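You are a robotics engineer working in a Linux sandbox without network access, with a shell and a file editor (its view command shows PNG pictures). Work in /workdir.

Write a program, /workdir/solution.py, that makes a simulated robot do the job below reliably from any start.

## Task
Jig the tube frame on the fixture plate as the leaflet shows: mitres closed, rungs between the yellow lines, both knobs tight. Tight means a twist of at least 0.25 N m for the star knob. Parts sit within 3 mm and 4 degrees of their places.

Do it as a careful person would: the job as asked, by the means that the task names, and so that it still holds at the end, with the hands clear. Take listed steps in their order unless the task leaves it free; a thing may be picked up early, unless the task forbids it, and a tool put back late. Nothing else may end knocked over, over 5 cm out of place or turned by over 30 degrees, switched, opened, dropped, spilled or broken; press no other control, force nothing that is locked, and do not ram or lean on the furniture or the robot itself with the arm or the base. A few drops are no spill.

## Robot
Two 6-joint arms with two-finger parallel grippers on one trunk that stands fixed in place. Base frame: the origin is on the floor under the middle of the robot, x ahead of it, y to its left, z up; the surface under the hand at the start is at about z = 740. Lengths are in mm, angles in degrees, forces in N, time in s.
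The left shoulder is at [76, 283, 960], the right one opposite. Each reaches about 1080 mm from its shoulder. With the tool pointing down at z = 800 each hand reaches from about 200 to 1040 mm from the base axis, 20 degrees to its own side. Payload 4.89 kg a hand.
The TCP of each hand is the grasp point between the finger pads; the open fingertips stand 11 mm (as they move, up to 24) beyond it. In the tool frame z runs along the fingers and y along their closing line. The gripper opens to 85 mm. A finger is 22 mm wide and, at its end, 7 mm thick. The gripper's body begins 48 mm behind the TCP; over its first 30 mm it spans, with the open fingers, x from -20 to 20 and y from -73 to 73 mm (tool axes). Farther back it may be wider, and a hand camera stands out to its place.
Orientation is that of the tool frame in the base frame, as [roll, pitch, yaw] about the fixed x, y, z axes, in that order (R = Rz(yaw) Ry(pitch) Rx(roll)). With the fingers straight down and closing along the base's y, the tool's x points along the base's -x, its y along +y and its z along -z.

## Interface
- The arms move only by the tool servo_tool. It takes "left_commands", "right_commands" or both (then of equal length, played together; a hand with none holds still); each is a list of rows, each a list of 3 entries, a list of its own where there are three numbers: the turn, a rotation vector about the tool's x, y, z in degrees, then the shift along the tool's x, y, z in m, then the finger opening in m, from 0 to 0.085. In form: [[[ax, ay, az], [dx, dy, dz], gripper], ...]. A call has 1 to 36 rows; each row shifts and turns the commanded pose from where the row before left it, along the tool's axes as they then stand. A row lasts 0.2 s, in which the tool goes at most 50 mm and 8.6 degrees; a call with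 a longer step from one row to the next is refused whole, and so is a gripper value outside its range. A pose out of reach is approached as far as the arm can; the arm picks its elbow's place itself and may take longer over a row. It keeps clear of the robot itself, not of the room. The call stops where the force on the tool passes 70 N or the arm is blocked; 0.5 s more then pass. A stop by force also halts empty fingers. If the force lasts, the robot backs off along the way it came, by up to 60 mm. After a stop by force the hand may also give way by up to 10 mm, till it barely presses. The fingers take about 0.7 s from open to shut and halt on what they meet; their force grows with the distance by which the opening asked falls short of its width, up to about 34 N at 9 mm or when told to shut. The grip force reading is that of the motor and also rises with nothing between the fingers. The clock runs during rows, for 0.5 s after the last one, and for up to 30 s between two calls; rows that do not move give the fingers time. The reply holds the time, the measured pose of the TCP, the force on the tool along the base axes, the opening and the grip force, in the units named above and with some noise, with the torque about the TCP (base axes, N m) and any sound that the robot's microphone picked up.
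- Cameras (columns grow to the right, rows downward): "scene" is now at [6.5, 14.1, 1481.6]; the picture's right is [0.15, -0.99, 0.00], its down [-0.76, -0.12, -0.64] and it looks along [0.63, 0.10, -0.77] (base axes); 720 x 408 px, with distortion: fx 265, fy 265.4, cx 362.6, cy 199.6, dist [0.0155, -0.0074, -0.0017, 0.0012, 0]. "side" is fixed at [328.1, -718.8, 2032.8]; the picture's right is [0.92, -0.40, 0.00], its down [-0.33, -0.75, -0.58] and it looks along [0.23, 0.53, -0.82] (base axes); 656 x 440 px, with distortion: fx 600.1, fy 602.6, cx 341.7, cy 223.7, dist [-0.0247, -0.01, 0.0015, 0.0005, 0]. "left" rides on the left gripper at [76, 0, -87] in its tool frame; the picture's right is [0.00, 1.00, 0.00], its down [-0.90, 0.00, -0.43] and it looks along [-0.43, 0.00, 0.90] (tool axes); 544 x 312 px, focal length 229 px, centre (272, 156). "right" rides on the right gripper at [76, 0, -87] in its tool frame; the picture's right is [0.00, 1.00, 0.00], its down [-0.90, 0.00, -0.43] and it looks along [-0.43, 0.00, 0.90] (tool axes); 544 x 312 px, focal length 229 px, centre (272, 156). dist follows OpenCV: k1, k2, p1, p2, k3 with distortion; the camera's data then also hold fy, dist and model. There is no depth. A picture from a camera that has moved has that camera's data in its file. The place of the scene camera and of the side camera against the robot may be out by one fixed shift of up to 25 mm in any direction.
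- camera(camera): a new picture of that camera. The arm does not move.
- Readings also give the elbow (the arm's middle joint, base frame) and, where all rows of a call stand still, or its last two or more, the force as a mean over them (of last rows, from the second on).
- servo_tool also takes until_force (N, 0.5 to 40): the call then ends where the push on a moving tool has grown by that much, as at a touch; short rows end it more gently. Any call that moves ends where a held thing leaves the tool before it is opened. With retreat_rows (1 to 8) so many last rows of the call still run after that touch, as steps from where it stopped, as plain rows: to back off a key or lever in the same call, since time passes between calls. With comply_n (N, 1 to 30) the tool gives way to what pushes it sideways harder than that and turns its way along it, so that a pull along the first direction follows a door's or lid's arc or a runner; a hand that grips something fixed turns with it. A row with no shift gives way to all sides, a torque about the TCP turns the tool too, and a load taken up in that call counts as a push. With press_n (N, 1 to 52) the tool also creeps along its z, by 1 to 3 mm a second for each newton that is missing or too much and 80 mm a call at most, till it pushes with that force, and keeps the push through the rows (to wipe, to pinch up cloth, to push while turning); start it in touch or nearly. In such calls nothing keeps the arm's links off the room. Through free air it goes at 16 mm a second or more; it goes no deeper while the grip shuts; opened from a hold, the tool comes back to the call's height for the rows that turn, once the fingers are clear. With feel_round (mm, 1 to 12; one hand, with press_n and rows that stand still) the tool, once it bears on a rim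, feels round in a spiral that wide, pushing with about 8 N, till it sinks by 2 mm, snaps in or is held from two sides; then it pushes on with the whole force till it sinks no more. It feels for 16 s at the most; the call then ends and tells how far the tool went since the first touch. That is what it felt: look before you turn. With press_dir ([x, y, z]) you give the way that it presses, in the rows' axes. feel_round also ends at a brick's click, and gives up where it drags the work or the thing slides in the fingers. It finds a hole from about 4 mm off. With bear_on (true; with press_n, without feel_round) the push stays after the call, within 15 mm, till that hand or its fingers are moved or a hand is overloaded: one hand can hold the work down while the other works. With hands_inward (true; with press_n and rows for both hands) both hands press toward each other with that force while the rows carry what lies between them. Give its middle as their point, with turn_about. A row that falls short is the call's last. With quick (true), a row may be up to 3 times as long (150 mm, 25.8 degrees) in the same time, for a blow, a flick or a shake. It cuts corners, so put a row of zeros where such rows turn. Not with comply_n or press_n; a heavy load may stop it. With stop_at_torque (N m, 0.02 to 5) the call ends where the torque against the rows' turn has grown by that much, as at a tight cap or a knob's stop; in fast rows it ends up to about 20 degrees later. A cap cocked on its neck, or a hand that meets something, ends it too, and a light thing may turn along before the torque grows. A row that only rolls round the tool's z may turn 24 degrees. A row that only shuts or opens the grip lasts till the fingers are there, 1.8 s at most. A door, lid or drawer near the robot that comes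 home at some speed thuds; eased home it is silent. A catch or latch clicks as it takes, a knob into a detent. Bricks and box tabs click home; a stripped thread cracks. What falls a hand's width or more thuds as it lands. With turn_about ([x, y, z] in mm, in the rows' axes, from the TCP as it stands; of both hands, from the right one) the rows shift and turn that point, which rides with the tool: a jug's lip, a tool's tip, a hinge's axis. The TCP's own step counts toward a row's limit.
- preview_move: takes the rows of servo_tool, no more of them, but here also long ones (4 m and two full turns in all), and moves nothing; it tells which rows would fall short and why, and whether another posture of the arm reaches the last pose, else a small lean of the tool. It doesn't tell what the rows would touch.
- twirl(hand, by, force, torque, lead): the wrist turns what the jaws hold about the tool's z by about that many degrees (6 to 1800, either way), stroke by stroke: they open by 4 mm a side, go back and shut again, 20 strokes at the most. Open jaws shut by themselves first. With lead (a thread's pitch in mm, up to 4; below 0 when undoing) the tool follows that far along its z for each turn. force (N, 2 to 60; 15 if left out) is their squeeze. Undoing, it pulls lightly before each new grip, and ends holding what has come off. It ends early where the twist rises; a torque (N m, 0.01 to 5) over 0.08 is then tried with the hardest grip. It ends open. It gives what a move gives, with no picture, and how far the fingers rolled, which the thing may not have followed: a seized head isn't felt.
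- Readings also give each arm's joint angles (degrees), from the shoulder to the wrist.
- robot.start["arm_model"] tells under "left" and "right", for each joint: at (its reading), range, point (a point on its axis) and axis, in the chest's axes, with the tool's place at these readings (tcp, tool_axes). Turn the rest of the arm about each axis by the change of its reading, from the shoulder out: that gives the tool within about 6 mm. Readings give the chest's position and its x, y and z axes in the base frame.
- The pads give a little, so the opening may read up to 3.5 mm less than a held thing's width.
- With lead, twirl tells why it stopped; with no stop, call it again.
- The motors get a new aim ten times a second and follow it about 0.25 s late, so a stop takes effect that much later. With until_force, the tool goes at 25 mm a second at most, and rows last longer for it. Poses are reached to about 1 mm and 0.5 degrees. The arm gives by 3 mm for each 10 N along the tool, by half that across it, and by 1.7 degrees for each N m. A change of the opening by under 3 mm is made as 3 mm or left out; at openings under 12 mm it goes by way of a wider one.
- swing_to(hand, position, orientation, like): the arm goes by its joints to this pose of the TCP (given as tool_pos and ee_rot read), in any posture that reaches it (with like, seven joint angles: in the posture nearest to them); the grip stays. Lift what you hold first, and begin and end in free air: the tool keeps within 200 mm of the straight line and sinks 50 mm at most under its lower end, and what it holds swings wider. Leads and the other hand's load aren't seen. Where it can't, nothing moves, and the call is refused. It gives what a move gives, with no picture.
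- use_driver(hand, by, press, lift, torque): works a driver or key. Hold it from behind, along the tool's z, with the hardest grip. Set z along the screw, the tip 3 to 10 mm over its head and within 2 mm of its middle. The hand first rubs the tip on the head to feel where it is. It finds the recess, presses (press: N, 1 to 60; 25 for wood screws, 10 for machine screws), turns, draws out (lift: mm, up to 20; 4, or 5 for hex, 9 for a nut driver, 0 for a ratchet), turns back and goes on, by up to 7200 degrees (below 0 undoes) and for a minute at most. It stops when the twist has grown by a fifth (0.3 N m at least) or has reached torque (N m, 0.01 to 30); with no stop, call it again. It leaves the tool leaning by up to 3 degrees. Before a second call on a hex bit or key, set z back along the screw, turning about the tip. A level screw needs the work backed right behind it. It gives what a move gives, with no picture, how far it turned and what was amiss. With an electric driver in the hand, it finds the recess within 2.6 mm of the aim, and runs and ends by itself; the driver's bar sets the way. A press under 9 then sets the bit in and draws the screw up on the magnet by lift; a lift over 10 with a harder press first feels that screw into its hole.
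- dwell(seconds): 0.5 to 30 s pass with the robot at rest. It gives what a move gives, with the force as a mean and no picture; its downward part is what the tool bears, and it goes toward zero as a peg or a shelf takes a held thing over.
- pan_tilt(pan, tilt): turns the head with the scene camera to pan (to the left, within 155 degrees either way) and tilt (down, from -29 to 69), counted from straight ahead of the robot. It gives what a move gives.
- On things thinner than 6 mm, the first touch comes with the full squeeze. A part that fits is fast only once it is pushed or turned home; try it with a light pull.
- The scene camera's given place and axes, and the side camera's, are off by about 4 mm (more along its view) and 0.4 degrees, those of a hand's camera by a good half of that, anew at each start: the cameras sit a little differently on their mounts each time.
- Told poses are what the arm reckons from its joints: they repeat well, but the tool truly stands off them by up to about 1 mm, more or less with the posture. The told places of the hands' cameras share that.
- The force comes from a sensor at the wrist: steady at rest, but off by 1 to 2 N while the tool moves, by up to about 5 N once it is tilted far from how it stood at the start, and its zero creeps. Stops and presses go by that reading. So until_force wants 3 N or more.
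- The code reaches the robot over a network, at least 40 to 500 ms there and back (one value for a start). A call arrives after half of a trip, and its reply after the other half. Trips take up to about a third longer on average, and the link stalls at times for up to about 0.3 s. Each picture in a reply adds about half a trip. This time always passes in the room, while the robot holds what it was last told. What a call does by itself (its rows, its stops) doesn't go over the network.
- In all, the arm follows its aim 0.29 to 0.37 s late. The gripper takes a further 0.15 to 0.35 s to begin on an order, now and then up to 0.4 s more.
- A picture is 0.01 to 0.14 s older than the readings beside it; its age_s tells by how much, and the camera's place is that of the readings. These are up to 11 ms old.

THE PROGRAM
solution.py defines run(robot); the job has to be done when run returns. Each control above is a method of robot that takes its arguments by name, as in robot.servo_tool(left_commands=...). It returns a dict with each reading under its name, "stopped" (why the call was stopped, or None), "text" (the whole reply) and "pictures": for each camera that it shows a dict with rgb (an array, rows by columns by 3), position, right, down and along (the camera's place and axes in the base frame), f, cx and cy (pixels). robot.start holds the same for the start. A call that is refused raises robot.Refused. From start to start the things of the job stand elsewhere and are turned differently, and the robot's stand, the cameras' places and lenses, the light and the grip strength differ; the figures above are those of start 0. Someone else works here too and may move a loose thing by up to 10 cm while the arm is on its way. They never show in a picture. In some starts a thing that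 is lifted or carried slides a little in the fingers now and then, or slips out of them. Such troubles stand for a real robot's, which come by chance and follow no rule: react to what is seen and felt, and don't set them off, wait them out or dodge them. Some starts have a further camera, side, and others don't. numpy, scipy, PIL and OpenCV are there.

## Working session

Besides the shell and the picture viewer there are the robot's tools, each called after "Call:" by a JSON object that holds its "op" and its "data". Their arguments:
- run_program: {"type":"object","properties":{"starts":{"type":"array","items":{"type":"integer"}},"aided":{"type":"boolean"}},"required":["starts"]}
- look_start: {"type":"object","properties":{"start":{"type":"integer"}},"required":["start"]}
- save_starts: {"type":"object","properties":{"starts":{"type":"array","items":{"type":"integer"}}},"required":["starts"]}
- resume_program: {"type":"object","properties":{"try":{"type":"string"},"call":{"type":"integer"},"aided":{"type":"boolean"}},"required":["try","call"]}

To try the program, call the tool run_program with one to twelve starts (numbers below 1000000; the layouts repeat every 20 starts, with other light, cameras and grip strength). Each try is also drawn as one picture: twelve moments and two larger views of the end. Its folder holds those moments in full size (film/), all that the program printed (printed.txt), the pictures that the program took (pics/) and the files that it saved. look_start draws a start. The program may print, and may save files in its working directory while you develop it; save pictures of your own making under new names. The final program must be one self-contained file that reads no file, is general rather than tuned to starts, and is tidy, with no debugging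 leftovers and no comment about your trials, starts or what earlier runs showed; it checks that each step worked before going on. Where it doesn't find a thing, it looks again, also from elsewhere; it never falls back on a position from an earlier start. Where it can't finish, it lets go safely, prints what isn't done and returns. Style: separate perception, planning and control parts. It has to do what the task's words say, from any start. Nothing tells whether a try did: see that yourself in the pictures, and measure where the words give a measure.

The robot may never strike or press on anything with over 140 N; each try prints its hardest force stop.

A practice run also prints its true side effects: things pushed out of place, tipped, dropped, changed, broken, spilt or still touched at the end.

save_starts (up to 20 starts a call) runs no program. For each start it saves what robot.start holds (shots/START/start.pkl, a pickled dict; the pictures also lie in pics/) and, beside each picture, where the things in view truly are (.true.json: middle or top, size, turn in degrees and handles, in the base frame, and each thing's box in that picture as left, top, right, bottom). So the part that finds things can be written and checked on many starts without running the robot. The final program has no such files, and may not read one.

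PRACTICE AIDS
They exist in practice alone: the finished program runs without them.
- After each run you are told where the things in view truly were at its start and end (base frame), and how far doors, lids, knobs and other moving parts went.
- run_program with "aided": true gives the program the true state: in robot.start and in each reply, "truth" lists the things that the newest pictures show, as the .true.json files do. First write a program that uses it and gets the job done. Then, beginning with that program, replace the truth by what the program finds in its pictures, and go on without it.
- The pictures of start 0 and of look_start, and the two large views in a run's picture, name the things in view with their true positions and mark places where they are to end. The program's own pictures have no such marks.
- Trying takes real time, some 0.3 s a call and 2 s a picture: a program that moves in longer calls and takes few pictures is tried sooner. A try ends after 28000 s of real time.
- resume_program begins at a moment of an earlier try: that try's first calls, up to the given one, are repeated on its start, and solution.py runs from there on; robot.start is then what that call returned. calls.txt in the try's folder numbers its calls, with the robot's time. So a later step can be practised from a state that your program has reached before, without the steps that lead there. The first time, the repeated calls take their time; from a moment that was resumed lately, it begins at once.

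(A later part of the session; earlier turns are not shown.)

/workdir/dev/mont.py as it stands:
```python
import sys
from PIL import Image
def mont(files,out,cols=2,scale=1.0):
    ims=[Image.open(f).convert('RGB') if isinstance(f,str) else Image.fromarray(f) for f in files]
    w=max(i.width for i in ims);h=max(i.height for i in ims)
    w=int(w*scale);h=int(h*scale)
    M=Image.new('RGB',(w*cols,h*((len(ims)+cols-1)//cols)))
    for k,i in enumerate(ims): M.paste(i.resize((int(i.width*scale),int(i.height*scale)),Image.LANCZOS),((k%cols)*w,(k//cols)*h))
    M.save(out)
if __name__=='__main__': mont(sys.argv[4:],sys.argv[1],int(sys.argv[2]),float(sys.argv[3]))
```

```bash
cd /workdir && cat src/6_job.py; cat build.sh dev/rec.py dev/t7.py dev/t_drag.py dev/resume.py
```

```text
# =============================================================================
# The job
# =============================================================================

# Viewpoints of the left camera as (x, y, z, yaw, pitch) from what it looks at; the right one's are mirrored.
PLATE_VIEWS = ((-60, 40, 310, 0, -8), (-40, 130, 220, -80, 0), (-190, 60, 170, 0, 15), (-60, -10, 230, 80, -15))
TABLE_VIEWS = ((110, 120, 300, 0, 0), (60, 330, 320, -90, -12), (40, 520, 320, -90, -12), (-170, 330, 320, 0, -12),
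               (140, 380, 320, 0, -5))
SPARE_VIEWS = ((-260, 60, 300, 0, -12), (-260, 460, 300, 0, -12), (-20, 480, 300, 60, -5), (60, 220, 280, 0, 8))
CLOSE_VIEWS = ((-40, 0, 290, 0, -8), (-150, 0, 230, 0, 12), (-30, 110, 240, -75, 5), (-30, -90, 240, 70, 0))
HEAD_TURNS = ((0, 45), (30, 45), (-30, 45))
MOST_TROUBLES = 25


class Job:
    """Runs the steps, checks each of them, and looks again where one has failed."""

    def __init__(self, robot):
        self.robot = robot
        self.arms = {hand: Arm(robot, hand) for hand in HANDS}
        self.bench = Bench()
        self.planner = Planner(self.bench, {hand: arm.kinematics for hand, arm in self.arms.items()})

    # ----- Getting about

    def travel(self, arm, goal):
        route = self.planner.route(arm.hand, arm.command, goal, max(arm.width, arm.opening), arm.part, arm.in_hand)
        if route is None:
            raise Trouble("there is no free way")
        arm.arrive(*(route if arm.part else route[::2] + route[-2:]), step=26 if arm.part else 49)

    def park(self, arm):
        rest = hand_pose((350, SIDE[arm.hand] * 680, 1060), 0)
        if np.linalg.norm((arm.pose - rest)[:3, 3]) > 10:
            arm.opening = FULL_OPENING
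            self.travel(arm, rest)

    def use(self, hand):
        """The arm of this hand, with the other one out of its way."""
        for arm in self.arms.values():
            if arm.hand != hand:
                self.park(arm)
        return self.arms[hand]

    # ----- Looking

    def tour(self, hand, centre, viewpoints):
        """A picture from each of the viewpoints that the hand can get to."""
        arm, side, views = self.use(hand), SIDE[hand], []
        arm.opening = FULL_OPENING
        for x, y, z, yaw, pitch in viewpoints:
            pose = arm.kinematics.within_reach(camera_pose(centre + (x, side * y, z), side * yaw, pitch))
            try:
                self.travel(arm, pose)
            except Trouble as trouble:
                print(f"On the way to a viewpoint: {trouble}.")
            else:
                views.append(arm.look())
        return views

    def find_plate(self):
        """The plate's pose: roughly from the head, turned elsewhere if need be, then from a hand."""
        for head in (None,) + HEAD_TURNS:
            if head:
                self.robot.pan_tilt(pan=head[0], tilt=head[1])
            plate = guess_plate([View(self.robot.camera(camera="scene")["pictures"]["scene"])], (700, 0), 500)
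            if plate is not None:
                plate = measure_plate(self.tour(HANDS[0], plate[:3, 3], PLATE_VIEWS[:1]), plate[:3, 3])
            if plate is not None:
                return plate
        raise Trouble("the fixture plate isn't in sight")

    def survey(self):
        """Calibrate the hand cameras on the plate, and find the leaflet and the parts."""
        for arm in self.arms.values():
            self.park(arm)
        plate, views = self.find_plate(), []
        for hand, arm in self.arms.items():
            views += self.tour(hand, plate[:3, 3], PLATE_VIEWS)
            arm.mount, plate = calibrate(views[-len(PLATE_VIEWS):], plate)
            print(hand, arm.mount, plate[:3, 3])  # DBG
            views += self.tour(hand, plate[:3, 3], TABLE_VIEWS)
        leaflet = find_leaflet(views, plate)
        for hand in HANDS:
            if leaflet is None:
                leaflet = find_leaflet(views + self.tour(hand, plate[:3, 3], SPARE_VIEWS), plate)
        self.bench.furnish(plate, leaflet)
        find_missing_parts(self.bench, views, apply(plate, (50, 0, 0)), 580, fallen=False)

    def review(self, hand, point, lost=None, reach=220):
        """Look closely around a point and bring the bench up to date there; a lost part is sought afresh."""
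        self.bench.parts = [part for part in self.bench.parts if part is not lost]
        centre = np.r_[point[:2], TABLE_Z]
        if SIDE[hand] * centre[1] < -170:
            hand = next(other for other in HANDS if other != hand)
        update_bench(self.bench, self.tour(hand, centre, CLOSE_VIEWS), centre, reach)

    def search(self):
        """Look over the whole table and bring the bench up to date."""
        centre = self.bench.plate[:3, 3]
        for hand in HANDS:
            views = self.tour(hand, centre, PLATE_VIEWS[:2] + TABLE_VIEWS + SPARE_VIEWS)
            update_bench(self.bench, views, centre + (0, SIDE[hand] * 280, 0), 460)

    # ----- Handling

    def take(self, arm, leg):
        """Measure the part from just above it, grip it and see that it is in the fingers."""
        part, grasp = leg.part, leg.grasp
        arm.opening = grasp.opening
        self.travel(arm, backed_off(part.pose @ grasp.tool))
        fit = refit(part.shape, part.pose, [arm.look()], self.bench.solids(part))
        print("    confirm", pose_twist(inverse(part.pose) @ fit.pose)[[0, 1, 5]], "s%.2f w%.2f n%d" % fit[1:])  # DBG
        if not is_sure(part.shape, fit):
            raise Trouble(f"the {part.shape.name} isn't where it was")
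        part.pose = fit.pose
        tool = part.pose @ grasp.tool
        above = tool @ shift(z=-30)
        if not self.planner.has_room(tool, (grasp.opening,), part, 1.0):
            raise Trouble("there is no room for the fingers")
        arm.move(above, rest=1)
        try:
            if arm.move(tool @ inverse(arm.pose) @ arm.command, step=5, until_force=6):
                print("    met", pose_twist(inverse(tool) @ arm.pose), arm.force, arm.torque)  # DBG
                if (inverse(tool) @ arm.pose)[2, 3] < -3:
                    raise Trouble("the fingers met something")
                arm.move(raised(arm.command, 2))
            arm.set_opening(0)
            print("    closed w%.1f" % arm.width, arm.force, arm.torque, pose_twist(inverse(tool) @ arm.pose))  # DBG
            if abs(arm.width - grasp.width) > 4:
                raise Trouble("the grip missed")
            view = arm.look()
            fits = [fit_held(part.shape, inverse(hold), view) for hold in (grasp.held, grasp.tool)]
            for fit in fits[:1]: print("    held0", pose_twist(inverse(arm.pose) @ fit.pose @ grasp.held), "s%.2f w%.2f n%d" % fit[1:])  # DBG
            if max(fit.support for fit in fits) < 0.5:
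                raise Trouble(f"the {part.shape.name} isn't held as planned")
        except Trouble:
            arm.set_opening(grasp.opening)
            arm.move(above)
            raise
        arm.part, arm.in_hand, arm.grip_width = part, inverse(grasp.held), grasp.width

    def aim(self, arm, leg):
        """Hover over the place and measure part and plate in one picture. Returns the target as seen there."""
        shape = leg.part.shape
        tool = leg.target @ inverse(arm.in_hand)
        droop = leg.target[2, 3] - shape.height - apply(tool, carried_skin(shape, arm.in_hand))[:, 2].min()
        ahead = -unit(tool[:3, 0] * (1, 1, 0)) * (35 if shape.tone == "steel" else 0)
        self.travel(arm, shift(*ahead) @ raised(tool, WAYS_IN[shape][0][2] + 8 + droop))
        view = arm.look()
        fit = fit_held(shape, arm.in_hand, view)
        print("    held1", pose_twist(inverse(view.tool) @ fit.pose @ leg.grasp.held), "s%.2f w%.2f n%d" % fit[1:], "w%.1f" % arm.width, arm.force, arm.torque)  # DBG
        if not is_sure(shape, fit):
            raise Trouble(f"the {shape.name} has shifted in the fingers")
        arm.in_hand, leg.part.pose = inverse(view.tool) @ fit.pose, fit.pose
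        if not self.planner.can_seat(leg, arm.in_hand):
            raise Trouble(f"the {shape.name} needs a new grip")
        plate = register_plate(view, self.bench.plate, self.bench.solids_of_parts().grown(1.0))
        print("    plate", pose_twist(inverse(self.bench.plate) @ plate.pose), "s%.2f w%.2f n%d" % plate[1:])  # DBG
        return plate.pose @ inverse(self.bench.plate) @ leg.target if is_sure(PLATE, plate) else leg.target

    def lower(self, arm, target):
        """Bring the held part into its fit by touch. Returns whether it has gone down all the way."""
        shape, hold = arm.part.shape, inverse(arm.in_hand)
        first, *others = [pose @ hold for pose in way_in(shape, target)]
        arm.move(raised(first, 8), step=20)
        arm.settle(first)
        lag = arm.command @ inverse(first)
        if others and arm.move(*[lag @ pose for pose in others], step=2, until_force=12):
            print("    way in blocked", pose_twist(inverse(target) @ arm.part.pose), arm.force, arm.torque)  # DBG
            return False

        def gap():
            return (arm.pose - target @ hold)[2, 3]

        arm.push(-(gap() + 4) * Z, 5, step=2)
        print("    stop gap %.1f" % gap(), pose_twist(inverse(target) @ arm.part.pose), arm.force, arm.torque)  # DBG
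        if 2.5 < gap() < WAYS_IN[shape][0][2] - 5.5 and shape in (BAR, STOP):
            arm.push(-(gap() + 4) * Z, 14, step=2)
            print("    again gap %.1f" % gap(), pose_twist(inverse(target) @ arm.part.pose), arm.force, arm.torque)  # DBG
        if gap() > 2.5 and shape in (BAR, STOP):
            arm.feel_for_hole()
            print('    feel', [l for l in arm.text.split('\n') if not l.startswith(('left', 'right', 'chest', 'head', 'clock'))])  # DBG
            arm.push(-(gap() + 4) * Z, 5, step=2)
            print("    stop gap %.1f" % gap(), pose_twist(inverse(target) @ arm.part.pose), arm.force, arm.torque)  # DBG
        return gap() < (STUD_HEIGHT - 35 if shape is KNOB else 2.5)

    def seat(self, arm, leg):
        shape = leg.part.shape
        for _ in range(3):
            target = self.aim(arm, leg)
            if self.lower(arm, target):
                if shape in SNUG:
                    across = SNUG[shape] - (inverse(target) @ leg.part.pose)[1, 3]
                    arm.push(across * target[:3, 1] + 0.6 * Z, 4, step=1)
                    print("    snug", pose_twist(inverse(target) @ leg.part.pose), arm.force, arm.torque)  # DBG
                return
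        raise Trouble(f"the {shape.name} doesn't go in")

    def set_down(self, arm, spot):
        """Stand the held part on the table by touch and let it go."""
        part = arm.part
        self.travel(arm, raised(spot, 20) @ inverse(arm.in_hand))
        arm.push(-26 * Z, 5)
        if tilt_of(spot) > 5:
            arm.move(raised(arm.command, 2))
        arm.release()
        part.pose = spot

    def transfer(self, arm, leg):
        """Take a part to a spot on the table or to its place, and see that it stays there."""
        part = leg.part
        self.take(arm, leg)
        if leg.place is None:
            self.set_down(arm, leg.target)
            if tilt_of(leg.target) > 5:
                self.review(arm.hand, part.middle, part)
            return
        if not self.bench.on_stud(part, leg.place):
            self.seat(arm, leg)
        if part.shape is KNOB:
            part.tight = arm.screw_down()
            arm.rise(LOOK_HEIGHT)
        else:
            arm.release()
        part.pose, view = leg.target, arm.look()
        tie_to_plate(self.bench, view)
        fit = fit_known(self.bench, part, [view])
        print("    seated", pose_twist(inverse(part.pose) @ fit.pose)[[0, 1, 5]], "s%.2f w%.2f n%d" % fit[1:])  # DBG
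        if fit.support > 0.55:
            part.pose = fit.pose
            self.bench.note_seated()
        if part.place is None:
            raise Trouble("it needs a closer look")

    def drag(self, arm, drag):
        """Slide a part over the table under the fingertips, and find it again."""
        arm.opening = 0
        self.travel(arm, raised(drag.tool, 25))
        if not arm.push(-31 * Z, 4) or (arm.pose - drag.tool)[2, 3] > 6:
            raise Trouble(f"the {drag.part.shape.name} isn't under the fingertips")
        start = arm.pose
        arm.wipe(drag.offset, 5)
        drag.part.pose = shift(*(arm.pose - start)[:2, 3]) @ drag.part.pose
        arm.rise(LOOK_HEIGHT)
        self.review(arm.hand, drag.part.middle)

    def let_go(self, arm):
        """Set down what the hand still holds, and take the hand up and away."""
        if arm.part:
            spot = self.planner.resting_spot(arm.part, arm.hand, arm.in_hand, arm.grip_width)
            try:
                if spot is not None:
                    self.set_down(arm, spot)
            except Trouble as trouble:
                print("While setting it down,", trouble)
        if arm.part:
            arm.push((TABLE_Z - apply(arm.part.pose, arm.part.shape.corners)[:, 2].min()) * Z, 5)
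            arm.release()
        arm.rise(max(TABLE_Z + 170 - arm.pose[2, 3], 0))

    # ----- The steps in their order

    def advance(self, place):
        """Do one step toward filling the place. After a failure the hand is free and the bench up to date."""
        if self.bench.missing(place.shape):
            self.search()
        step = self.planner.next_step(place)
        if step is None:
            self.search()
            step = self.planner.next_step(place)
        if step is None:
            raise Stuck(f"no {place.shape.name} can be found and gripped")
        arm = self.use(step.hand)
        print("[%d] %s: %s" % (self.robot.n, place.name, step.hand), ("direct" if step.place else "stage") + " cost %.1f" % step.cost if isinstance(step, Leg) else "drag %s" % step.offset, step.part.middle.round())  # DBG
        try:
            (self.transfer if isinstance(step, Leg) else self.drag)(arm, step)
        except Trouble as trouble:
            print(f"At the {place.name}: {trouble}.")
            print("  TROUBLE", self.robot.n, step.part.middle.round())  # DBG
            if isinstance(step, Leg):
                self.planner.note_failure(step)
            self.let_go(arm)
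            self.review(arm.hand, step.part.middle, None if step.part.tight else step.part)

    def assemble(self):
        for _ in range(2 * len(PLACES) + MOST_TROUBLES):
            places = self.bench.open_places()
            if not places:
                return
            self.advance(places[0])


class Stuck(Exception):
    """The job can't go on."""


def run(robot):
    job = Job(robot)
    try:
        job.survey()
        job.assemble()
    except (Trouble, Stuck, robot.Refused) as reason:
        print("Stopped:", reason)
    for arm in job.arms.values():
        job.let_go(arm)
        job.park(arm)
    undone = [place.name for place in job.bench.open_places()]
    print("Not done: " + ", ".join(undone) if undone else "The frame is jigged and both knobs are tight.")
#!/bin/bash
# ./build.sh dev [extra] | ./build.sh final
cd /workdir
if [ "$1" = final ]; then cat src/[1-9]*.py | grep -v '# DBG$' > solution.py; else cat src/[1-9]*.py $2 dev/rec.py > solution.py; fi
python3 -m py_compile solution.py && wc -l solution.py


# ---- development only
import pickle as _pickle, time as _time
_log = []
def print(*a, **k):
    _log.append(' '.join(str(x) for x in a))
class _Rec:
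    def __init__(s, robot):
        s.r = robot; s.start = robot.start; s.Refused = robot.Refused; s.n = 0; s.last = dict(robot.start); s.shots = []
    def __getattr__(s, name):
        def call(**kw):
            rep = getattr(s.r, name)(**kw); s.n += 1
            s.last.update({k: v for k, v in rep.items() if k != 'pictures'})
            if name == 'camera':
                d = {k: v for k, v in s.last.items() if k not in ('pictures', 'arm_model', 'text')}
                d.update(call=s.n, camera=kw['camera'], picture=rep['pictures'][kw['camera']], note=_note[0], truth=rep.get('truth'))
                s.shots.append(d)
            elif rep.get('stopped') and 'as much as was asked' not in rep['stopped']:
                print('   [%d] %s stopped: %s' % (s.n, name, rep['stopped'][:150]))
            for line in rep['text'].split('\n'):
                if 'sound' in line or 'heard' in line or 'short' in line: print('   [%d] %s' % (s.n, line[:200]))
            return rep
        return call
_note = [None]
_run = run
def run(robot):
    global _rec
    np.set_printoptions(precision=2, suppress=True, linewidth=200)
    _rec = _Rec(robot)
    try:
        _run(_rec)
    except BaseException:
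        import traceback; print(traceback.format_exc()); raise
    finally:
        _flush()
        _pickle.dump({'start': robot.start, 'shots': _rec.shots, 'states': _states}, open('shots.pkl', 'wb'))
_fit_shape = fit_shape
def fit_shape(shape, pose, views, others, spread, frame=None, **kw):
    fit = _fit_shape(shape, pose, views, others, spread, frame, **kw)
    if len(views) == 1 and hasattr(views[0], '_shot'):
        d = views[0]._shot
        d.setdefault('fits', []).append((shape.name, fit.pose))
        d.setdefault('inputs', []).append((shape.name, pose, others.blocks, spread, frame, kw))
    return fit
_look = Arm.look
def _look2(self):
    view = _look(self); view._shot = _rec.shots[-1]; view._shot['mount'] = self.mount; view._shot['wood'] = view.wood
    return view
Arm.look = _look2
_states = {}
_furnish = Bench.furnish
def _furnish2(self, plate, leaflet):
    self.leaflet = leaflet; _furnish(self, plate, leaflet)
Bench.furnish = _furnish2
def _snap(self):
    return dict(mounts={h: a.mount for h, a in self.arms.items()}, woods={h: a.wood for h, a in self.arms.items()},
                plate=self.bench.plate, leaflet=self.bench.leaflet,
                parts=[(p.shape.name, p.pose, p.place and p.place.name) for p in self.bench.parts])
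_advance = Job.advance
def _advance2(self, place):
    _states[_rec.n] = _snap(self); _flush()
    return _advance(self, place)
Job.advance = _advance2
_review = Job.review
def _review2(self, hand, point, lost=None):
    self.bench.parts = [p for p in self.bench.parts if p is not lost]
    n = _rec.n; _states[n] = dict(_snap(self), review=(hand, point))
    _review(self, hand, point)
    _states[n]['end'] = _rec.n; _states[n]['truth'] = [t for d in _rec.shots if d['call'] > n for t in d['truth'] or []]; _flush()
    for t in _rec.last.get('truth') or []:
        if np.hypot(*(np.array(t['centre'][:2]) - point[:2])) < 160: print('       true', t['name'], t['centre'], t['yaw'], t.get('tilt'))
Job.review = _review2
def _flush():
    import resource
    open('log.txt', 'w').write('\n'.join(_log) + '\nrss %d cpu %d\n' % (resource.getrusage(0).ru_maxrss // 1024, _time.process_time()))
def _restore(state):
    def survey(self):
        for h, a in self.arms.items():
            a.mount, a.wood, a.opening = state['mounts'][h], state['woods'][h], min(85, a.width)
        self.bench.furnish(state['plate'], state['leaflet'])
        for name, pose, place in state['parts']:
            part = Part(next(s for s in PART_SHAPES if s.name == name), pose)
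            part.place = next((p for p in PLACES if p.name == place), None)
            self.bench.parts.append(part)
        if 'review' in state: self.review(*state['review'])
    Job.survey = survey
# offline: replay reviews of a run.  t7.py run [calls]
from off import *
import sol_lib as S
def load(run):
    return pickle.load(open(f'runs/{run}/shots.pkl','rb'))
def bench_from(st):
    b=Bench(); b.furnish(st['plate'],st['leaflet'])
    for name,pose,place in st['parts']:
        p=Part(next(s for s in PART_SHAPES if s.name==name),pose); p.place=next((q for q in PLACES if q.name==place),None); b.parts.append(p)
    return b
def views_of(D,n,k=4):
    V=[]
    for d in [d for d in D['shots'] if d['call']>n][:k]:
        v=mkview(d,d['wood']); v.correct(d['mount']); V.append(v)
    return V,[t for d in D['shots'] if n<d['call']<=V[-1].call for t in d['truth']]
if __name__=='__main__':
  run=sys.argv[1]; D=load(run); calls=[int(c) for c in sys.argv[2:]]; S.VERBOSE=len(calls)==1; ims=[]
  for n,st in D['states'].items():
    if 'review' not in st or (calls and n not in calls): continue
    b=bench_from(st); point=st['review'][1]; V,T=views_of(D,n)
    if not any(b.missing(s) for s in PART_SHAPES): b.parts.remove(min(b.parts,key=lambda p:np.linalg.norm(p.middle-point)))
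    for v in V: tie_to_plate(b,v)
    for sh in filter(b.missing,PART_SHAPES):
        t=time.time(); f=find_fallen(sh,b,V,np.r_[point[:2],740],220)
        known=[p.middle for p in b.parts if p.shape is sh]
        tt={tuple(x['centre'])+(x['tilt'],) for x in T if x['name']==NAMES[sh] and all(np.linalg.norm(k-x['centre'])>8 for k in known)}
        print(run,n,sh.name,f and (apply(f.pose,sh.middle).round(),round(tilt_of(f.pose)),'s%.2f e%.2f n%d'%f[1:]),'true',tt,'%.0fs'%(time.time()-t),flush=True)
        if calls: ims+=[draw(v,[(sh,f.pose)] if f else [],1.5) for v in V]
  if ims: mont(ims,'pics/a.png',2)

def _assemble(self):
    stop = min(self.bench.loose(STOP), key=lambda p: p.middle[0])
    tube = min(self.bench.loose(LONG), key=lambda p: p.middle[0])
    short = min(self.bench.loose(SHORT), key=lambda p: p.middle[0])
    bar = max(self.bench.loose(BAR), key=lambda p: p.middle[1])
    for part, hand, pitch, off, force, opening in ((stop, 'right', 0, (0, -40, 0), 5, 0), (short, 'left', 0, (-40, 0, 0), 5, 0), (short, 'left', 32, (-40, 0, 0), 8, 0), (bar, 'left', 0, (0, 40, 0), 5, 0), (bar, 'left', 0, (0, 30, 0), 12, 0)):
        arm = self.use(hand); arm.opening = opening
        top = apply(part.pose, (0, 0, 0))
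        tool = hand_pose(top, 0, pitch); pts = apply(tool, np.vstack(finger_pieces(opening)[::3])); low = pts[pts[:, 2] < pts[:, 2].min() + .1].mean(0)
        tool = shift(*(top - low)) @ tool
        self.travel(arm, raised(tool, 15))
        print(arm.push(-20 * Z, 4), arm.force)
        before = part.middle
        arm.move(shift(*off) @ arm.command, step=4, press_n=force, press_dir=(inverse(arm.command)[:3, :3] @ -Z).tolist()); arm.command = arm.pose
        print(part.shape.name, arm.force, arm.pose[:3, 3] - tool[:3, 3], arm.stopped)
        arm.opening = 85; arm.rise(20); arm.rise(100)
        arm.look()
        t = min(_rec.last['truth'], key=lambda t: np.linalg.norm(np.array(t['centre']) - before))
        print('   moved', np.array(t['centre']) - before, t['yaw'] - yaw_of(part.pose)); part.pose = shift(*(np.array(t['centre']) - before)[:2]) @ part.pose
Job.assemble = _assemble
import sys,pickle,base64,subprocess
run,call=sys.argv[1],int(sys.argv[2])
subprocess.run(['./build.sh','dev']+sys.argv[3:])
D=pickle.load(open(f'runs/{run}/shots.pkl','rb')); print(sorted(D['states']))
open('solution.py','a').write('import base64\n_restore(_pickle.loads(base64.b64decode(%r)))\n'%base64.b64encode(pickle.dumps(D['states'][call])))
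```

```bash
cd /workdir && ./build.sh dev && cat dev/off.py && python3 dev/t7.py 013_start3 107 2>&1 | tail -40
```

```text
1800 solution.py
import sys,pickle,json,glob,time; sys.path.insert(0,'dev'); sys.path.insert(0,'.')
import numpy as np, cv2
np.set_printoptions(precision=2,suppress=True,linewidth=200)
src=''.join(open(f).read() for f in sorted(glob.glob('src/[0-9]*.py')))
open('/tmp/sol_lib.py','w').write(src); sys.path.insert(0,'/tmp')
from sol_lib import *
import sol_lib as S
from mont import mont
def mkview(d,wood=None):
    h=d['camera']
    if h not in HANDS: return View(d['picture'])
    T=shift(*d[h+'_tool_pos']); T[:3,:3]=Rotation.from_euler('xyz',d[h+'_ee_rot'],degrees=True).as_matrix()
    v=View(d['picture'],T,d[h+'_width'],wood); v.hand=h; v.call=d['call']; return v
def truth(s):
    T={}
    for f in glob.glob(f'shots/{s%20}/pics/*.true.json'):
        for t in json.load(open(f))['things']: T[(t['name'],tuple(t['centre']))]=t
    return list(T.values())
NAMES={STOP:'corner stop',LONG:'long mitred tube',SHORT:'short mitred tube',RUNG:'square-cut rung',BAR:'red clamp bar',KNOB:'star knob'}
def draw(v,items,k=2,others=Solids(),gamma=1):
    im=cv2.resize(v.rgb,None,fx=k,fy=k,interpolation=cv2.INTER_CUBIC)
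    if gamma!=1: im=(255*(im/255.)**gamma).astype(np.uint8)
    for sh,p in items:
        ch,_,_=edge_choice(v,sh,p,False); P=apply(p,sh.points); ch=ch&v.shows(P)
        ch[ch]=~(sh.solids.grown(-.4).moved(p)+others+v.fingers.grown(1)).hide(v.eye,P[ch])
        for u in v.project(P[ch]): cv2.circle(im,(int(round((u[0]+.5)*k-.5)),int(round((u[1]+.5)*k-.5))),0 if k<3 else 1,(0,255,0),-1)
    return im
       try [557.  73. 751.] tilt 58 gap -9.8 s0.29 w0.40 n654
       try [563.  95. 784.] tilt 98 gap -3.3 s0.29 w0.74 n329
       try [566.  53. 782.] tilt 82 gap -1.8 s0.27 w0.56 n444
       try [567.  58. 782.] tilt 83 gap 4.1 s0.25 w1.00 n490
       try [558.  72. 750.] tilt 61 gap -8.3 s0.31 w0.45 n582
       try [570.  55. 773.] tilt 70 gap -8.8 s0.28 w1.00 n472
       try [565.  93. 788.] tilt 99 gap 4.5 s0.40 w1.00 n369
       try [557.  73. 746.] tilt 51 gap -11.0 s0.35 w0.62 n778
       try [568.  54. 784.] tilt 75 gap 3.0 s0.26 w1.00 n394
       try [557.  90. 786.] tilt 88 gap -1.0 s0.25 w0.74 n405
       try [563.  57. 789.] tilt 115 gap 8.2 s0.31 w0.72 n369
       try [566.  61. 780.] tilt 87 gap -3.5 s0.27 w1.00 n448
       try [559.  48. 787.] tilt 100 gap -3.0 s0.26 w0.43 n367
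       try [562.  51. 784.] tilt 99 gap -1.7 s0.35 w0.67 n385
       try [571.  61. 773.] tilt 77 gap -8.1 s0.20 w0.71 n427
       try [557.  74. 756.] tilt 66 gap -6.1 s0.32 w0.48 n451
       try [567.  64. 783.] tilt 92 gap -2.0 s0.24 w0.67 n378
       try [560.  84. 787.] tilt 81 gap 7.6 s0.38 w1.00 n479
       try [562.  60. 785.] tilt 97 gap 3.4 s0.20 w0.65 n382
       try [560.  89. 783.] tilt 85 gap 2.4 s0.26 w1.00 n486
       try [554.  73. 757.] tilt 29 gap -1.0 s0.39 w0.70 n663
       try [557.  90. 784.] tilt 113 gap -4.0 s0.35 w0.57 n392
       try [548.  71. 762.] tilt 147 gap -2.4 s0.35 w0.52 n414
       try [553.  72. 751.] tilt 31 gap -10.3 s0.42 w1.00 n662
013_start3 107 corner stop None true {(548.0, 72.0, 756.0, 0)} 4s
```

Call:
{"op": "run_program", "data": {"starts": [4,15,10,11], "aided": true}}

```text
start 4: the program ran to its end; ended at 304 s after 149 calls; force stops 0; side effects: none; picture: runs/014_start4/film.png
truly, at the start (base frame, mm): corner stop middle [712.0, -504.0, 756.0], turned 161.0 degrees; corner stop middle [607.0, -468.0, 756.0], turned -85.0 degrees; corner stop middle [469.0, -349.0, 756.0], turned -117.0 degrees; corner stop middle [440.0, -481.0, 756.0], turned 13.0 degrees; long mitred tube middle [767.0, 149.0, 752.0], turned 6.0 degrees; short mitred tube middle [640.0, 264.0, 752.0], turned 0.0 degrees; square-cut rung middle [851.0, 274.0, 752.0], turned 5.0 degrees; red clamp bar middle [854.0, 4.0, 746.0], turned -84.0 degrees; long mitred tube middle [795.0, 217.0, 752.0], turned -2.0 degrees; short mitred tube middle [622.0, 349.0, 752.0], turned 21.0 degrees; square-cut rung middle [889.0, 336.0, 752.0], turned 8.0 degrees; red clamp bar middle [844.0, -197.0, 746.0], turned -87.0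 degrees; star knob middle [715.0, -327.0, 753.0], turned -115.0 degrees; star knob middle [841.0, -472.0, 753.0], turned 81.0 degrees
truly, at the end (base frame, mm): corner stop middle [600.0, -250.0, 766.0], turned -180.0 degrees; corner stop middle [750.0, -250.0, 766.0], turned -90.0 degrees; corner stop middle [600.0, 50.0, 766.0], turned 90.0 degrees; corner stop middle [750.0, 50.0, 766.0], turned 0.0 degrees; long mitred tube middle [751.0, -99.0, 774.0], turned 90.0 degrees; short mitred tube middle [640.0, 264.0, 752.0], turned 0.0 degrees; square-cut rung middle [851.0, 274.0, 752.0], turned 5.0 degrees; red clamp bar middle [854.0, 4.0, 746.0], turned -84.0 degrees; long mitred tube middle [599.0, -101.0, 774.0], turned -90.0 degrees; short mitred tube middle [622.0, 349.0, 752.0], turned 21.0 degrees; square-cut rung middle [889.0, 336.0, 752.0], turned 8.0 degrees; red clamp bar middle [844.0, -197.0, 746.0], turned -87.0 degrees; star knob middle [715.0, -327.0, 753.0], turned -115.0 degrees; star knob middle [841.0, -472.0, 753.0], turned 81.0 degrees

start 15: the program ran to its end; ended at 1166 s after 400 calls; force stops 0; side effects: none; picture: runs/014_start15/film.png
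truly, at the start (base frame, mm): corner stop middle [724.0, -225.0, 756.0], turned 90.0 degrees; corner stop middle [527.0, -264.0, 756.0], turned -24.0 degrees; corner stop middle [997.0, -226.0, 756.0], turned 87.0 degrees; corner stop middle [744.0, -370.0, 756.0], turned -5.0 degrees; long mitred tube middle [769.0, 284.0, 752.0], turned -2.0 degrees; short mitred tube middle [700.0, 420.0, 752.0], turned -7.0 degrees; square-cut rung middle [890.0, 413.0, 752.0], turned -11.0 degrees; red clamp bar middle [1096.0, 388.0, 746.0], turned -99.0 degrees; long mitred tube middle [788.0, 348.0, 752.0], turned 4.0 degrees; short mitred tube middle [647.0, 504.0, 752.0], turned 17.0 degrees; square-cut rung middle [835.0, 495.0, 752.0], turned 0.0 degrees; red clamp bar middle [947.0, -67.0, 746.0], turned 71.0 degrees; star knob middle [912.0, -224.0, 753.0], turned -103.0 degrees; star knob middle [855.0, -336.0, 753.0], turned -23.0 degrees
truly, at the end (base frame, mm): corner stop middle [700.0, -100.0, 766.0], turned -180.0 degrees; corner stop middle [850.0, -100.0, 766.0], turned -90.0 degrees; corner stop middle [850.0, 200.0, 766.0], turned 0.0 degrees; corner stop middle [700.0, 200.0, 766.0], turned 90.0 degrees; long mitred tube middle [699.0, 49.0, 774.0], turned -90.0 degrees; short mitred tube middle [774.0, 199.0, 774.0], turned -180.0 degrees; square-cut rung middle [775.0, 100.0, 774.0], turned 0.0 degrees; red clamp bar middle [776.0, 150.0, 793.0], turned -180.0 degrees; long mitred tube middle [851.0, 51.0, 774.0], turned 90.0 degrees; short mitred tube middle [776.0, -99.0, 774.0], turned 0.0 degrees; square-cut rung middle [775.0, 0.0, 774.0], turned 0.0 degrees; red clamp bar middle [775.0, -50.0, 793.0], turned 0.0 degrees; star knob middle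 [775.0, 150.0, 812.0], turned -166.0 degrees; star knob middle [775.0, -50.0, 812.0], turned -102.0 degrees

start 10: the program ran to its end; ended at 942 s after 308 calls; force stops 0; side effects: none; picture: runs/014_start10/film.png
truly, at the start (base frame, mm): corner stop middle [662.0, -158.0, 756.0], turned -102.0 degrees; corner stop middle [553.0, -175.0, 756.0], turned -100.0 degrees; corner stop middle [761.0, -174.0, 756.0], turned 90.0 degrees; corner stop middle [704.0, -320.0, 756.0], turned 85.0 degrees; long mitred tube middle [786.0, 361.0, 752.0], turned 0.0 degrees; short mitred tube middle [663.0, 453.0, 752.0], turned -177.0 degrees; square-cut rung middle [888.0, 470.0, 752.0], turned -5.0 degrees; red clamp bar middle [896.0, 199.0, 746.0], turned -90.0 degrees; long mitred tube middle [765.0, 407.0, 752.0], turned 0.0 degrees; short mitred tube middle [613.0, 553.0, 752.0], turned 19.0 degrees; square-cut rung middle [895.0, 565.0, 752.0], turned 21.0 degrees; red clamp bar middle [891.0, 7.0, 746.0], turned -88.0 degrees; star knob middle [881.0, -187.0, 753.0], turned -59.0 degrees; star knob middle [964.0, -288.0, 753.0], turned -69.0 degrees
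truly, at the end (base frame, mm): corner stop middle [800.0, -50.0, 766.0], turned -90.0 degrees; corner stop middle [650.0, 250.0, 766.0], turned 90.0 degrees; corner stop middle [800.0, 250.0, 766.0], turned 0.0 degrees; corner stop middle [650.0, -50.0, 766.0], turned -180.0 degrees; long mitred tube middle [649.0, 100.0, 774.0], turned -90.0 degrees; short mitred tube middle [725.0, 249.0, 774.0], turned -180.0 degrees; square-cut rung middle [725.0, 151.0, 774.0], turned -180.0 degrees; red clamp bar middle [725.0, 0.0, 793.0], turned 0.0 degrees; long mitred tube middle [801.0, 101.0, 774.0], turned 90.0 degrees; short mitred tube middle [726.0, -49.0, 774.0], turned 0.0 degrees; square-cut rung middle [724.0, 49.0, 774.0], turned 0.0 degrees; red clamp bar middle [724.0, 200.0, 793.0], turned 0.0 degrees; star knob middle [725.0, 0.0, 812.0], turned -162.0 degrees; star knob middle [725.0, 200.0, 812.0], turned -108.0 degrees

start 11: the program ran to its end; ended at 893 s after 291 calls; force stops 0; side effects: none; picture: runs/014_start11/film.png
truly, at the start (base frame, mm): corner stop middle [419.0, -115.0, 756.0], turned -155.0 degrees; corner stop middle [912.0, -230.0, 756.0], turned -35.0 degrees; corner stop middle [925.0, -373.0, 756.0], turned -151.0 degrees; corner stop middle [584.0, -301.0, 756.0], turned 45.0 degrees; long mitred tube middle [698.0, 301.0, 752.0], turned 1.0 degrees; short mitred tube middle [581.0, 421.0, 752.0], turned -3.0 degrees; square-cut rung middle [807.0, 418.0, 752.0], turned 9.0 degrees; red clamp bar middle [867.0, 126.0, 746.0], turned -89.0 degrees; long mitred tube middle [779.0, 357.0, 752.0], turned -2.0 degrees; short mitred tube middle [541.0, 500.0, 752.0], turned 4.0 degrees; square-cut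 rung middle [882.0, 488.0, 752.0], turned 4.0 degrees; red clamp bar middle [838.0, -76.0, 746.0], turned -89.0 degrees; star knob middle [749.0, -276.0, 753.0], turned -2.0 degrees; star knob middle [824.0, -307.0, 753.0], turned -91.0 degrees
truly, at the end (base frame, mm): corner stop middle [750.0, -100.0, 766.0], turned -90.0 degrees; corner stop middle [750.0, 200.0, 766.0], turned 0.0 degrees; corner stop middle [600.0, 200.0, 766.0], turned 90.0 degrees; corner stop middle [600.0, -100.0, 766.0], turned -180.0 degrees; long mitred tube middle [599.0, 49.0, 774.0], turned -90.0 degrees; short mitred tube middle [675.0, -99.0, 774.0], turned 0.0 degrees; square-cut rung middle [674.0, 0.0, 774.0], turned 0.0 degrees; red clamp bar middle [675.0, -50.0, 793.0], turned 0.0 degrees; long mitred tube middle [751.0, 50.0, 774.0], turned 90.0 degrees; short mitred tube middle [674.0, 199.0, 774.0], turned -180.0 degrees; square-cut rung middle [676.0, 100.0, 774.0], turned 0.0 degrees; red clamp bar middle [674.0, 150.0, 793.0], turned -180.0 degrees; star knob middle [675.0, -50.0, 812.0], turned -93.0 degrees; star knob middle [675.0, 150.0, 812.0], turned -159.0 degrees
```

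```bash
cd /workdir && cat > lg.sh <<'E'
#!/bin/bash
for r in "$@"; do echo "=== $r"; grep -v "^    \(confirm\|closed\|held0\|held1\|plate\|settle\|stop gap\|snug\|seated\|twirl\)\|^     check\|^\[\|  found\|^right\|^left\|torque asked" runs/$r/log.txt; done
E
chmod +x lg.sh; ./lg.sh 014_start4 014_start15 014_start10 014_start11; tail -22 runs/014_start4/log.txt
```

```text
=== 014_start4
   [88] servo_tool stopped: stopped in row 2 (right hand): it sank and bears again, or is held from two sides; the commanded pose is now the measured one
    feel []
    short [-2.54  3.26  5.    0.3  -0.3   0.3 ]
Stopped: the arm has fallen short
Not done: right short tube, left short tube, right rung, left rung, right clamp bar, left clamp bar, right star knob, left star knob
rss 357 cpu 27
=== 014_start15
At the near left corner stop: the corner stop needs a new grip.
  TROUBLE 81 [698. 199. 794.]
  fallen corner stop [559.   -0.4 755.6] tilt 0.4 s0.78 w1.00 n718
       true corner stop [560.0, 0.0, 756.0] -180.0 0
   [180] servo_tool stopped: stopped in row 11 (left hand): the held thing left the tool; the commanded pose is now the measured one
At the right short tube: the short tube has left the fingers.
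  TROUBLE 180 [742. 223. 823.]
       true corner stop [850.0, 200.0, 766.0] 0.0 0
       true corner stop [700.0, 200.0, 766.0] 90.0 0
       true short mitred tube [722.0, 270.0, 752.0] 2.0 0
   [196] servo_tool stopped: stopped in row 5 (left hand): the held thing left the tool; the commanded pose is now the measured one
At the right short tube: the short tube has left the fingers.
  TROUBLE 196 [665. 435. 780.]
       true short mitred tube [652.0, 493.0, 752.0] 19.0 0
       true corner stop [850.0, 200.0, 766.0] 0.0 0
       true corner stop [700.0, 200.0, 766.0] 90.0 0
       true short mitred tube [748.0, 297.0, 752.0] 2.0 0
       true red clamp bar [1021.0, 399.0, 746.0] -102.0 0
The frame is jigged and both knobs are tight.
rss 354 cpu 52
=== 014_start10
   [183] servo_tool stopped: stopped in row 5 (left hand): the held thing left the tool; the commanded pose is now the measured one
At the right rung: the rung has left the fingers.
  TROUBLE 183 [867. 399. 781.]
       true square-cut rung [885.0, 454.0, 752.0] -4.0 0
The frame is jigged and both knobs are tight.
rss 356 cpu 36
=== 014_start11
The frame is jigged and both knobs are tight.
rss 355 cpu 33
    closed w24.8 [ 0.8 -0.2 -0.1] [ 0.02 -0.01 -0.01] [-0.3  -0.37  0.09  0.1  -0.27 -0.21]
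    held0 [ 0.52 -0.8   0.23 -0.11 -0.99  0.11] s0.94 w1.00 n102
    held1 [ 0.86 -0.04 -0.17 -0.    0.62 -0.06] s0.99 w1.00 n104 w24.8 [ 0.3  0.2 -2.1] [-0.12  0.05 -0.02]
    plate [ 0.1  -1.3   1.05  0.03  0.03  0.08] s0.94 w1.00 n447
    settle [ 0.24 -0.73 -0.28] [ 0.05 -0.07 -0.09]
    stop gap -0.8 [-0.44 -2.84 -0.98 -0.27 -0.15  0.09] [ 0.5  0.3 -0.3] [-0.18  0.03  0.  ]
    snug [-0.75  1.16 -0.46 -0.27 -0.05  0.09] [-0.7 -0.1 -1.1] [-0.17 -0.01 -0.01]
    seated [-0.66  1.2   0.07] s1.00 w1.00 n240
[128] near long tube: left direct cost 3.0 [795. 217. 752.]
    confirm [-0.58 -0.07 -0.22] s0.97 w1.00 n230
    closed w24.8 [ 0.3 -0.9  0.4] [ 0.1  -0.14  0.01] [ 0.46  0.18 -0.35 -0.1  -0.08  0.07]
    held0 [ 0.24  0.25  0.97  0.03 -1.01  0.11] s0.96 w1.00 n101
    held1 [ 0.5   0.1   0.14  0.01 -0.03  0.05] s0.99 w1.00 n101 w24.8 [ 0.  -0.6 -1.6] [0.18 0.01 0.01]
    plate [ 0.16 -0.05  0.28 -0.   -0.01 -0.02] s0.95 w1.00 n330
    settle [0.28 0.74 0.2 ] [-0.27  0.08 -0.08]
    stop gap 0.3 [-0.28 -3.31  0.56 -0.18  0.23  0.08] [ 0.4 -0.8  1.4] [0.27 0.11 0.02]
    snug [-0.18  0.89  0.85 -0.28  0.13 -0.02] [ 1.1 -0.3 -0.6] [-0.02  0.05 -0.02]
    seated [-0.22  0.9  -0.04] s1.00 w1.00 n234
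    short [-2.54  3.26  5.    0.3  -0.3   0.3 ]
Stopped: the arm has fallen short
Not done: right short tube, left short tube, right rung, left rung, right clamp bar, left clamp bar, right star knob, left star knob
rss 357 cpu 27
```

```bash
cd /workdir && tail -12 runs/014_start4/calls.txt | cut -c1-700; ls runs/014_start4
```

```text
138 281.6 s servo_tool
139 282.9 s servo_tool
140 284.1 s servo_tool
141 287.4 s servo_tool
142 290.0 s servo_tool
143 292.2 s servo_tool
144 293.4 s servo_tool
145 295.0 s servo_tool
146 295.2 s camera
147 301.4 s servo_tool
148 302.7 s servo_tool
149 303.9 s servo_tool
calls.txt
film
film.png
log.txt
pics
printed.txt
shots.pkl
solution.py
```

View /workdir/runs/014_start4/film.png

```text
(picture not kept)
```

```bash
cd /workdir && python3 dev/t7.py 013_start3 251 2>&1 | tail -26; cp pics/a.png pics/b.png; python3 dev/t7.py 013_start9 250 2>&1 | tail -26
```

```text
       try [1072.  313.  757.] tilt 27 gap -20.8 s0.59 w1.00 n208
       try [1083.  302.  756.] tilt 48 gap -32.6 s0.16 w0.08 n125
       try [1073.  281.  751.] tilt 24 gap -30.8 s0.54 w0.79 n55
       try [1076.  287.  746.] tilt 29 gap -39.0 s0.69 w0.88 n41
       try [1080.  315.  750.] tilt 43 gap -21.7 s0.11 w0.15 n85
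       try [1072.  291.  762.] tilt 33 gap -43.9 s0.57 w0.66 n76
       try [1077.  305.  754.] tilt 23 gap -28.6 s0.59 w0.83 n54
       try [1057.  302.  817.] tilt 43 gap -46.3 s0.12 w0.22 n54
       try [1076.  309.  735.] tilt 6 gap -23.9 s0.61 w0.89 n204
       try [1071.  291.  804.] tilt 42 gap -48.2 s0.00 w0.00 n0
       try [1082.  280.  780.] tilt 34 gap -47.5 s0.29 w0.04 n47
       try [1088.  296.  759.] tilt 39 gap -30.7 s0.56 w0.12 n33
       try [1076.  291.  738.] tilt 7 gap -22.4 s0.58 w1.00 n38
       try [1063.  290.  776.] tilt 44 gap -37.8 s0.00 w0.00 n0
       try [1074.  287.  758.] tilt 41 gap -39.8 s0.56 w0.53 n58
       try [1076.  309.  735.] tilt 6 gap -23.9 s0.61 w0.89 n204
       try [1090.  302.  756.] tilt 44 gap -27.1 s0.00 w0.00 n0
       try [1076.  310.  734.] tilt 6 gap -24.4 s0.60 w0.86 n204
       try [1095.  290.  751.] tilt 41 gap -30.8 s0.00 w0.00 n0
       try [1088.  297.  739.] tilt 13 gap -22.0 s0.00 w0.00 n0
       try [1085.  310.  812.] tilt 25 gap -23.0 s0.31 w0.19 n143
       try [1085.  316.  753.] tilt 29 gap -21.0 s0.21 w0.17 n203
       try [1052.  310.  754.] tilt 22 gap -21.5 s0.40 w0.50 n223
       try [1068.  284.  790.] tilt 28 gap -49.5 s0.25 w0.26 n89
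013_start3 251 rung None true {(933.0, 413.0, 752.0, 0)} 4s
       try [986. 144. 768.] tilt 32 gap -44.1 s0.00 w0.00 n13
       try [965. 145. 777.] tilt 40 gap -42.3 s0.00 w0.00 n0
       try [959. 118. 774.] tilt 29 gap -39.5 s0.34 w0.61 n70
       try [952. 139. 773.] tilt 38 gap -35.0 s0.40 w0.33 n39
       try [956. 126. 781.] tilt 39 gap -41.3 s0.00 w0.00 n74
       try [946. 106. 757.] tilt 21 gap -27.9 s0.21 w0.10 n155
       try [960. 109. 760.] tilt 32 gap -32.3 s0.12 w0.00 n64
       try [945. 139. 790.] tilt 40 gap -44.2 s0.16 w0.47 n95
       try [908. 103. 774.] tilt 25 gap -26.4 s0.45 w0.94 n189
       try [931. 105. 767.] tilt 23 gap -28.2 s0.18 w0.05 n150
       try [913. 104. 772.] tilt 24 gap -26.1 s0.44 w0.61 n258
       try [961. 131. 783.] tilt 34 gap -43.6 s0.00 w0.00 n37
       try [959. 122. 776.] tilt 39 gap -40.0 s0.29 w0.12 n71
       try [909. 103. 773.] tilt 25 gap -24.2 s0.45 w0.94 n187
       try [944. 139. 786.] tilt 33 gap -40.5 s0.16 w0.28 n62
       try [911. 113. 758.] tilt 38 gap -23.6 s0.53 w0.50 n128
       try [948. 113. 781.] tilt 31 gap -38.1 s0.22 w0.56 n92
       try [924. 110. 776.] tilt 34 gap -31.5 s0.17 w0.11 n124
       try [920. 104. 774.] tilt 40 gap -31.2 s0.33 w0.38 n170
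       try [944. 106. 767.] tilt 29 gap -33.3 s0.21 w0.06 n179
       try [911. 105. 775.] tilt 22 gap -27.2 s0.38 w0.67 n244
       try [960. 116. 754.] tilt 16 gap -28.1 s0.26 w0.08 n116
       try [958. 124. 783.] tilt 36 gap -48.1 s0.28 w0.29 n158
       try [936. 116. 782.] tilt 37 gap -35.5 s0.40 w0.28 n106
013_start9 250 rung None true {(745.0, 298.0, 752.0, 90)} 4s
```

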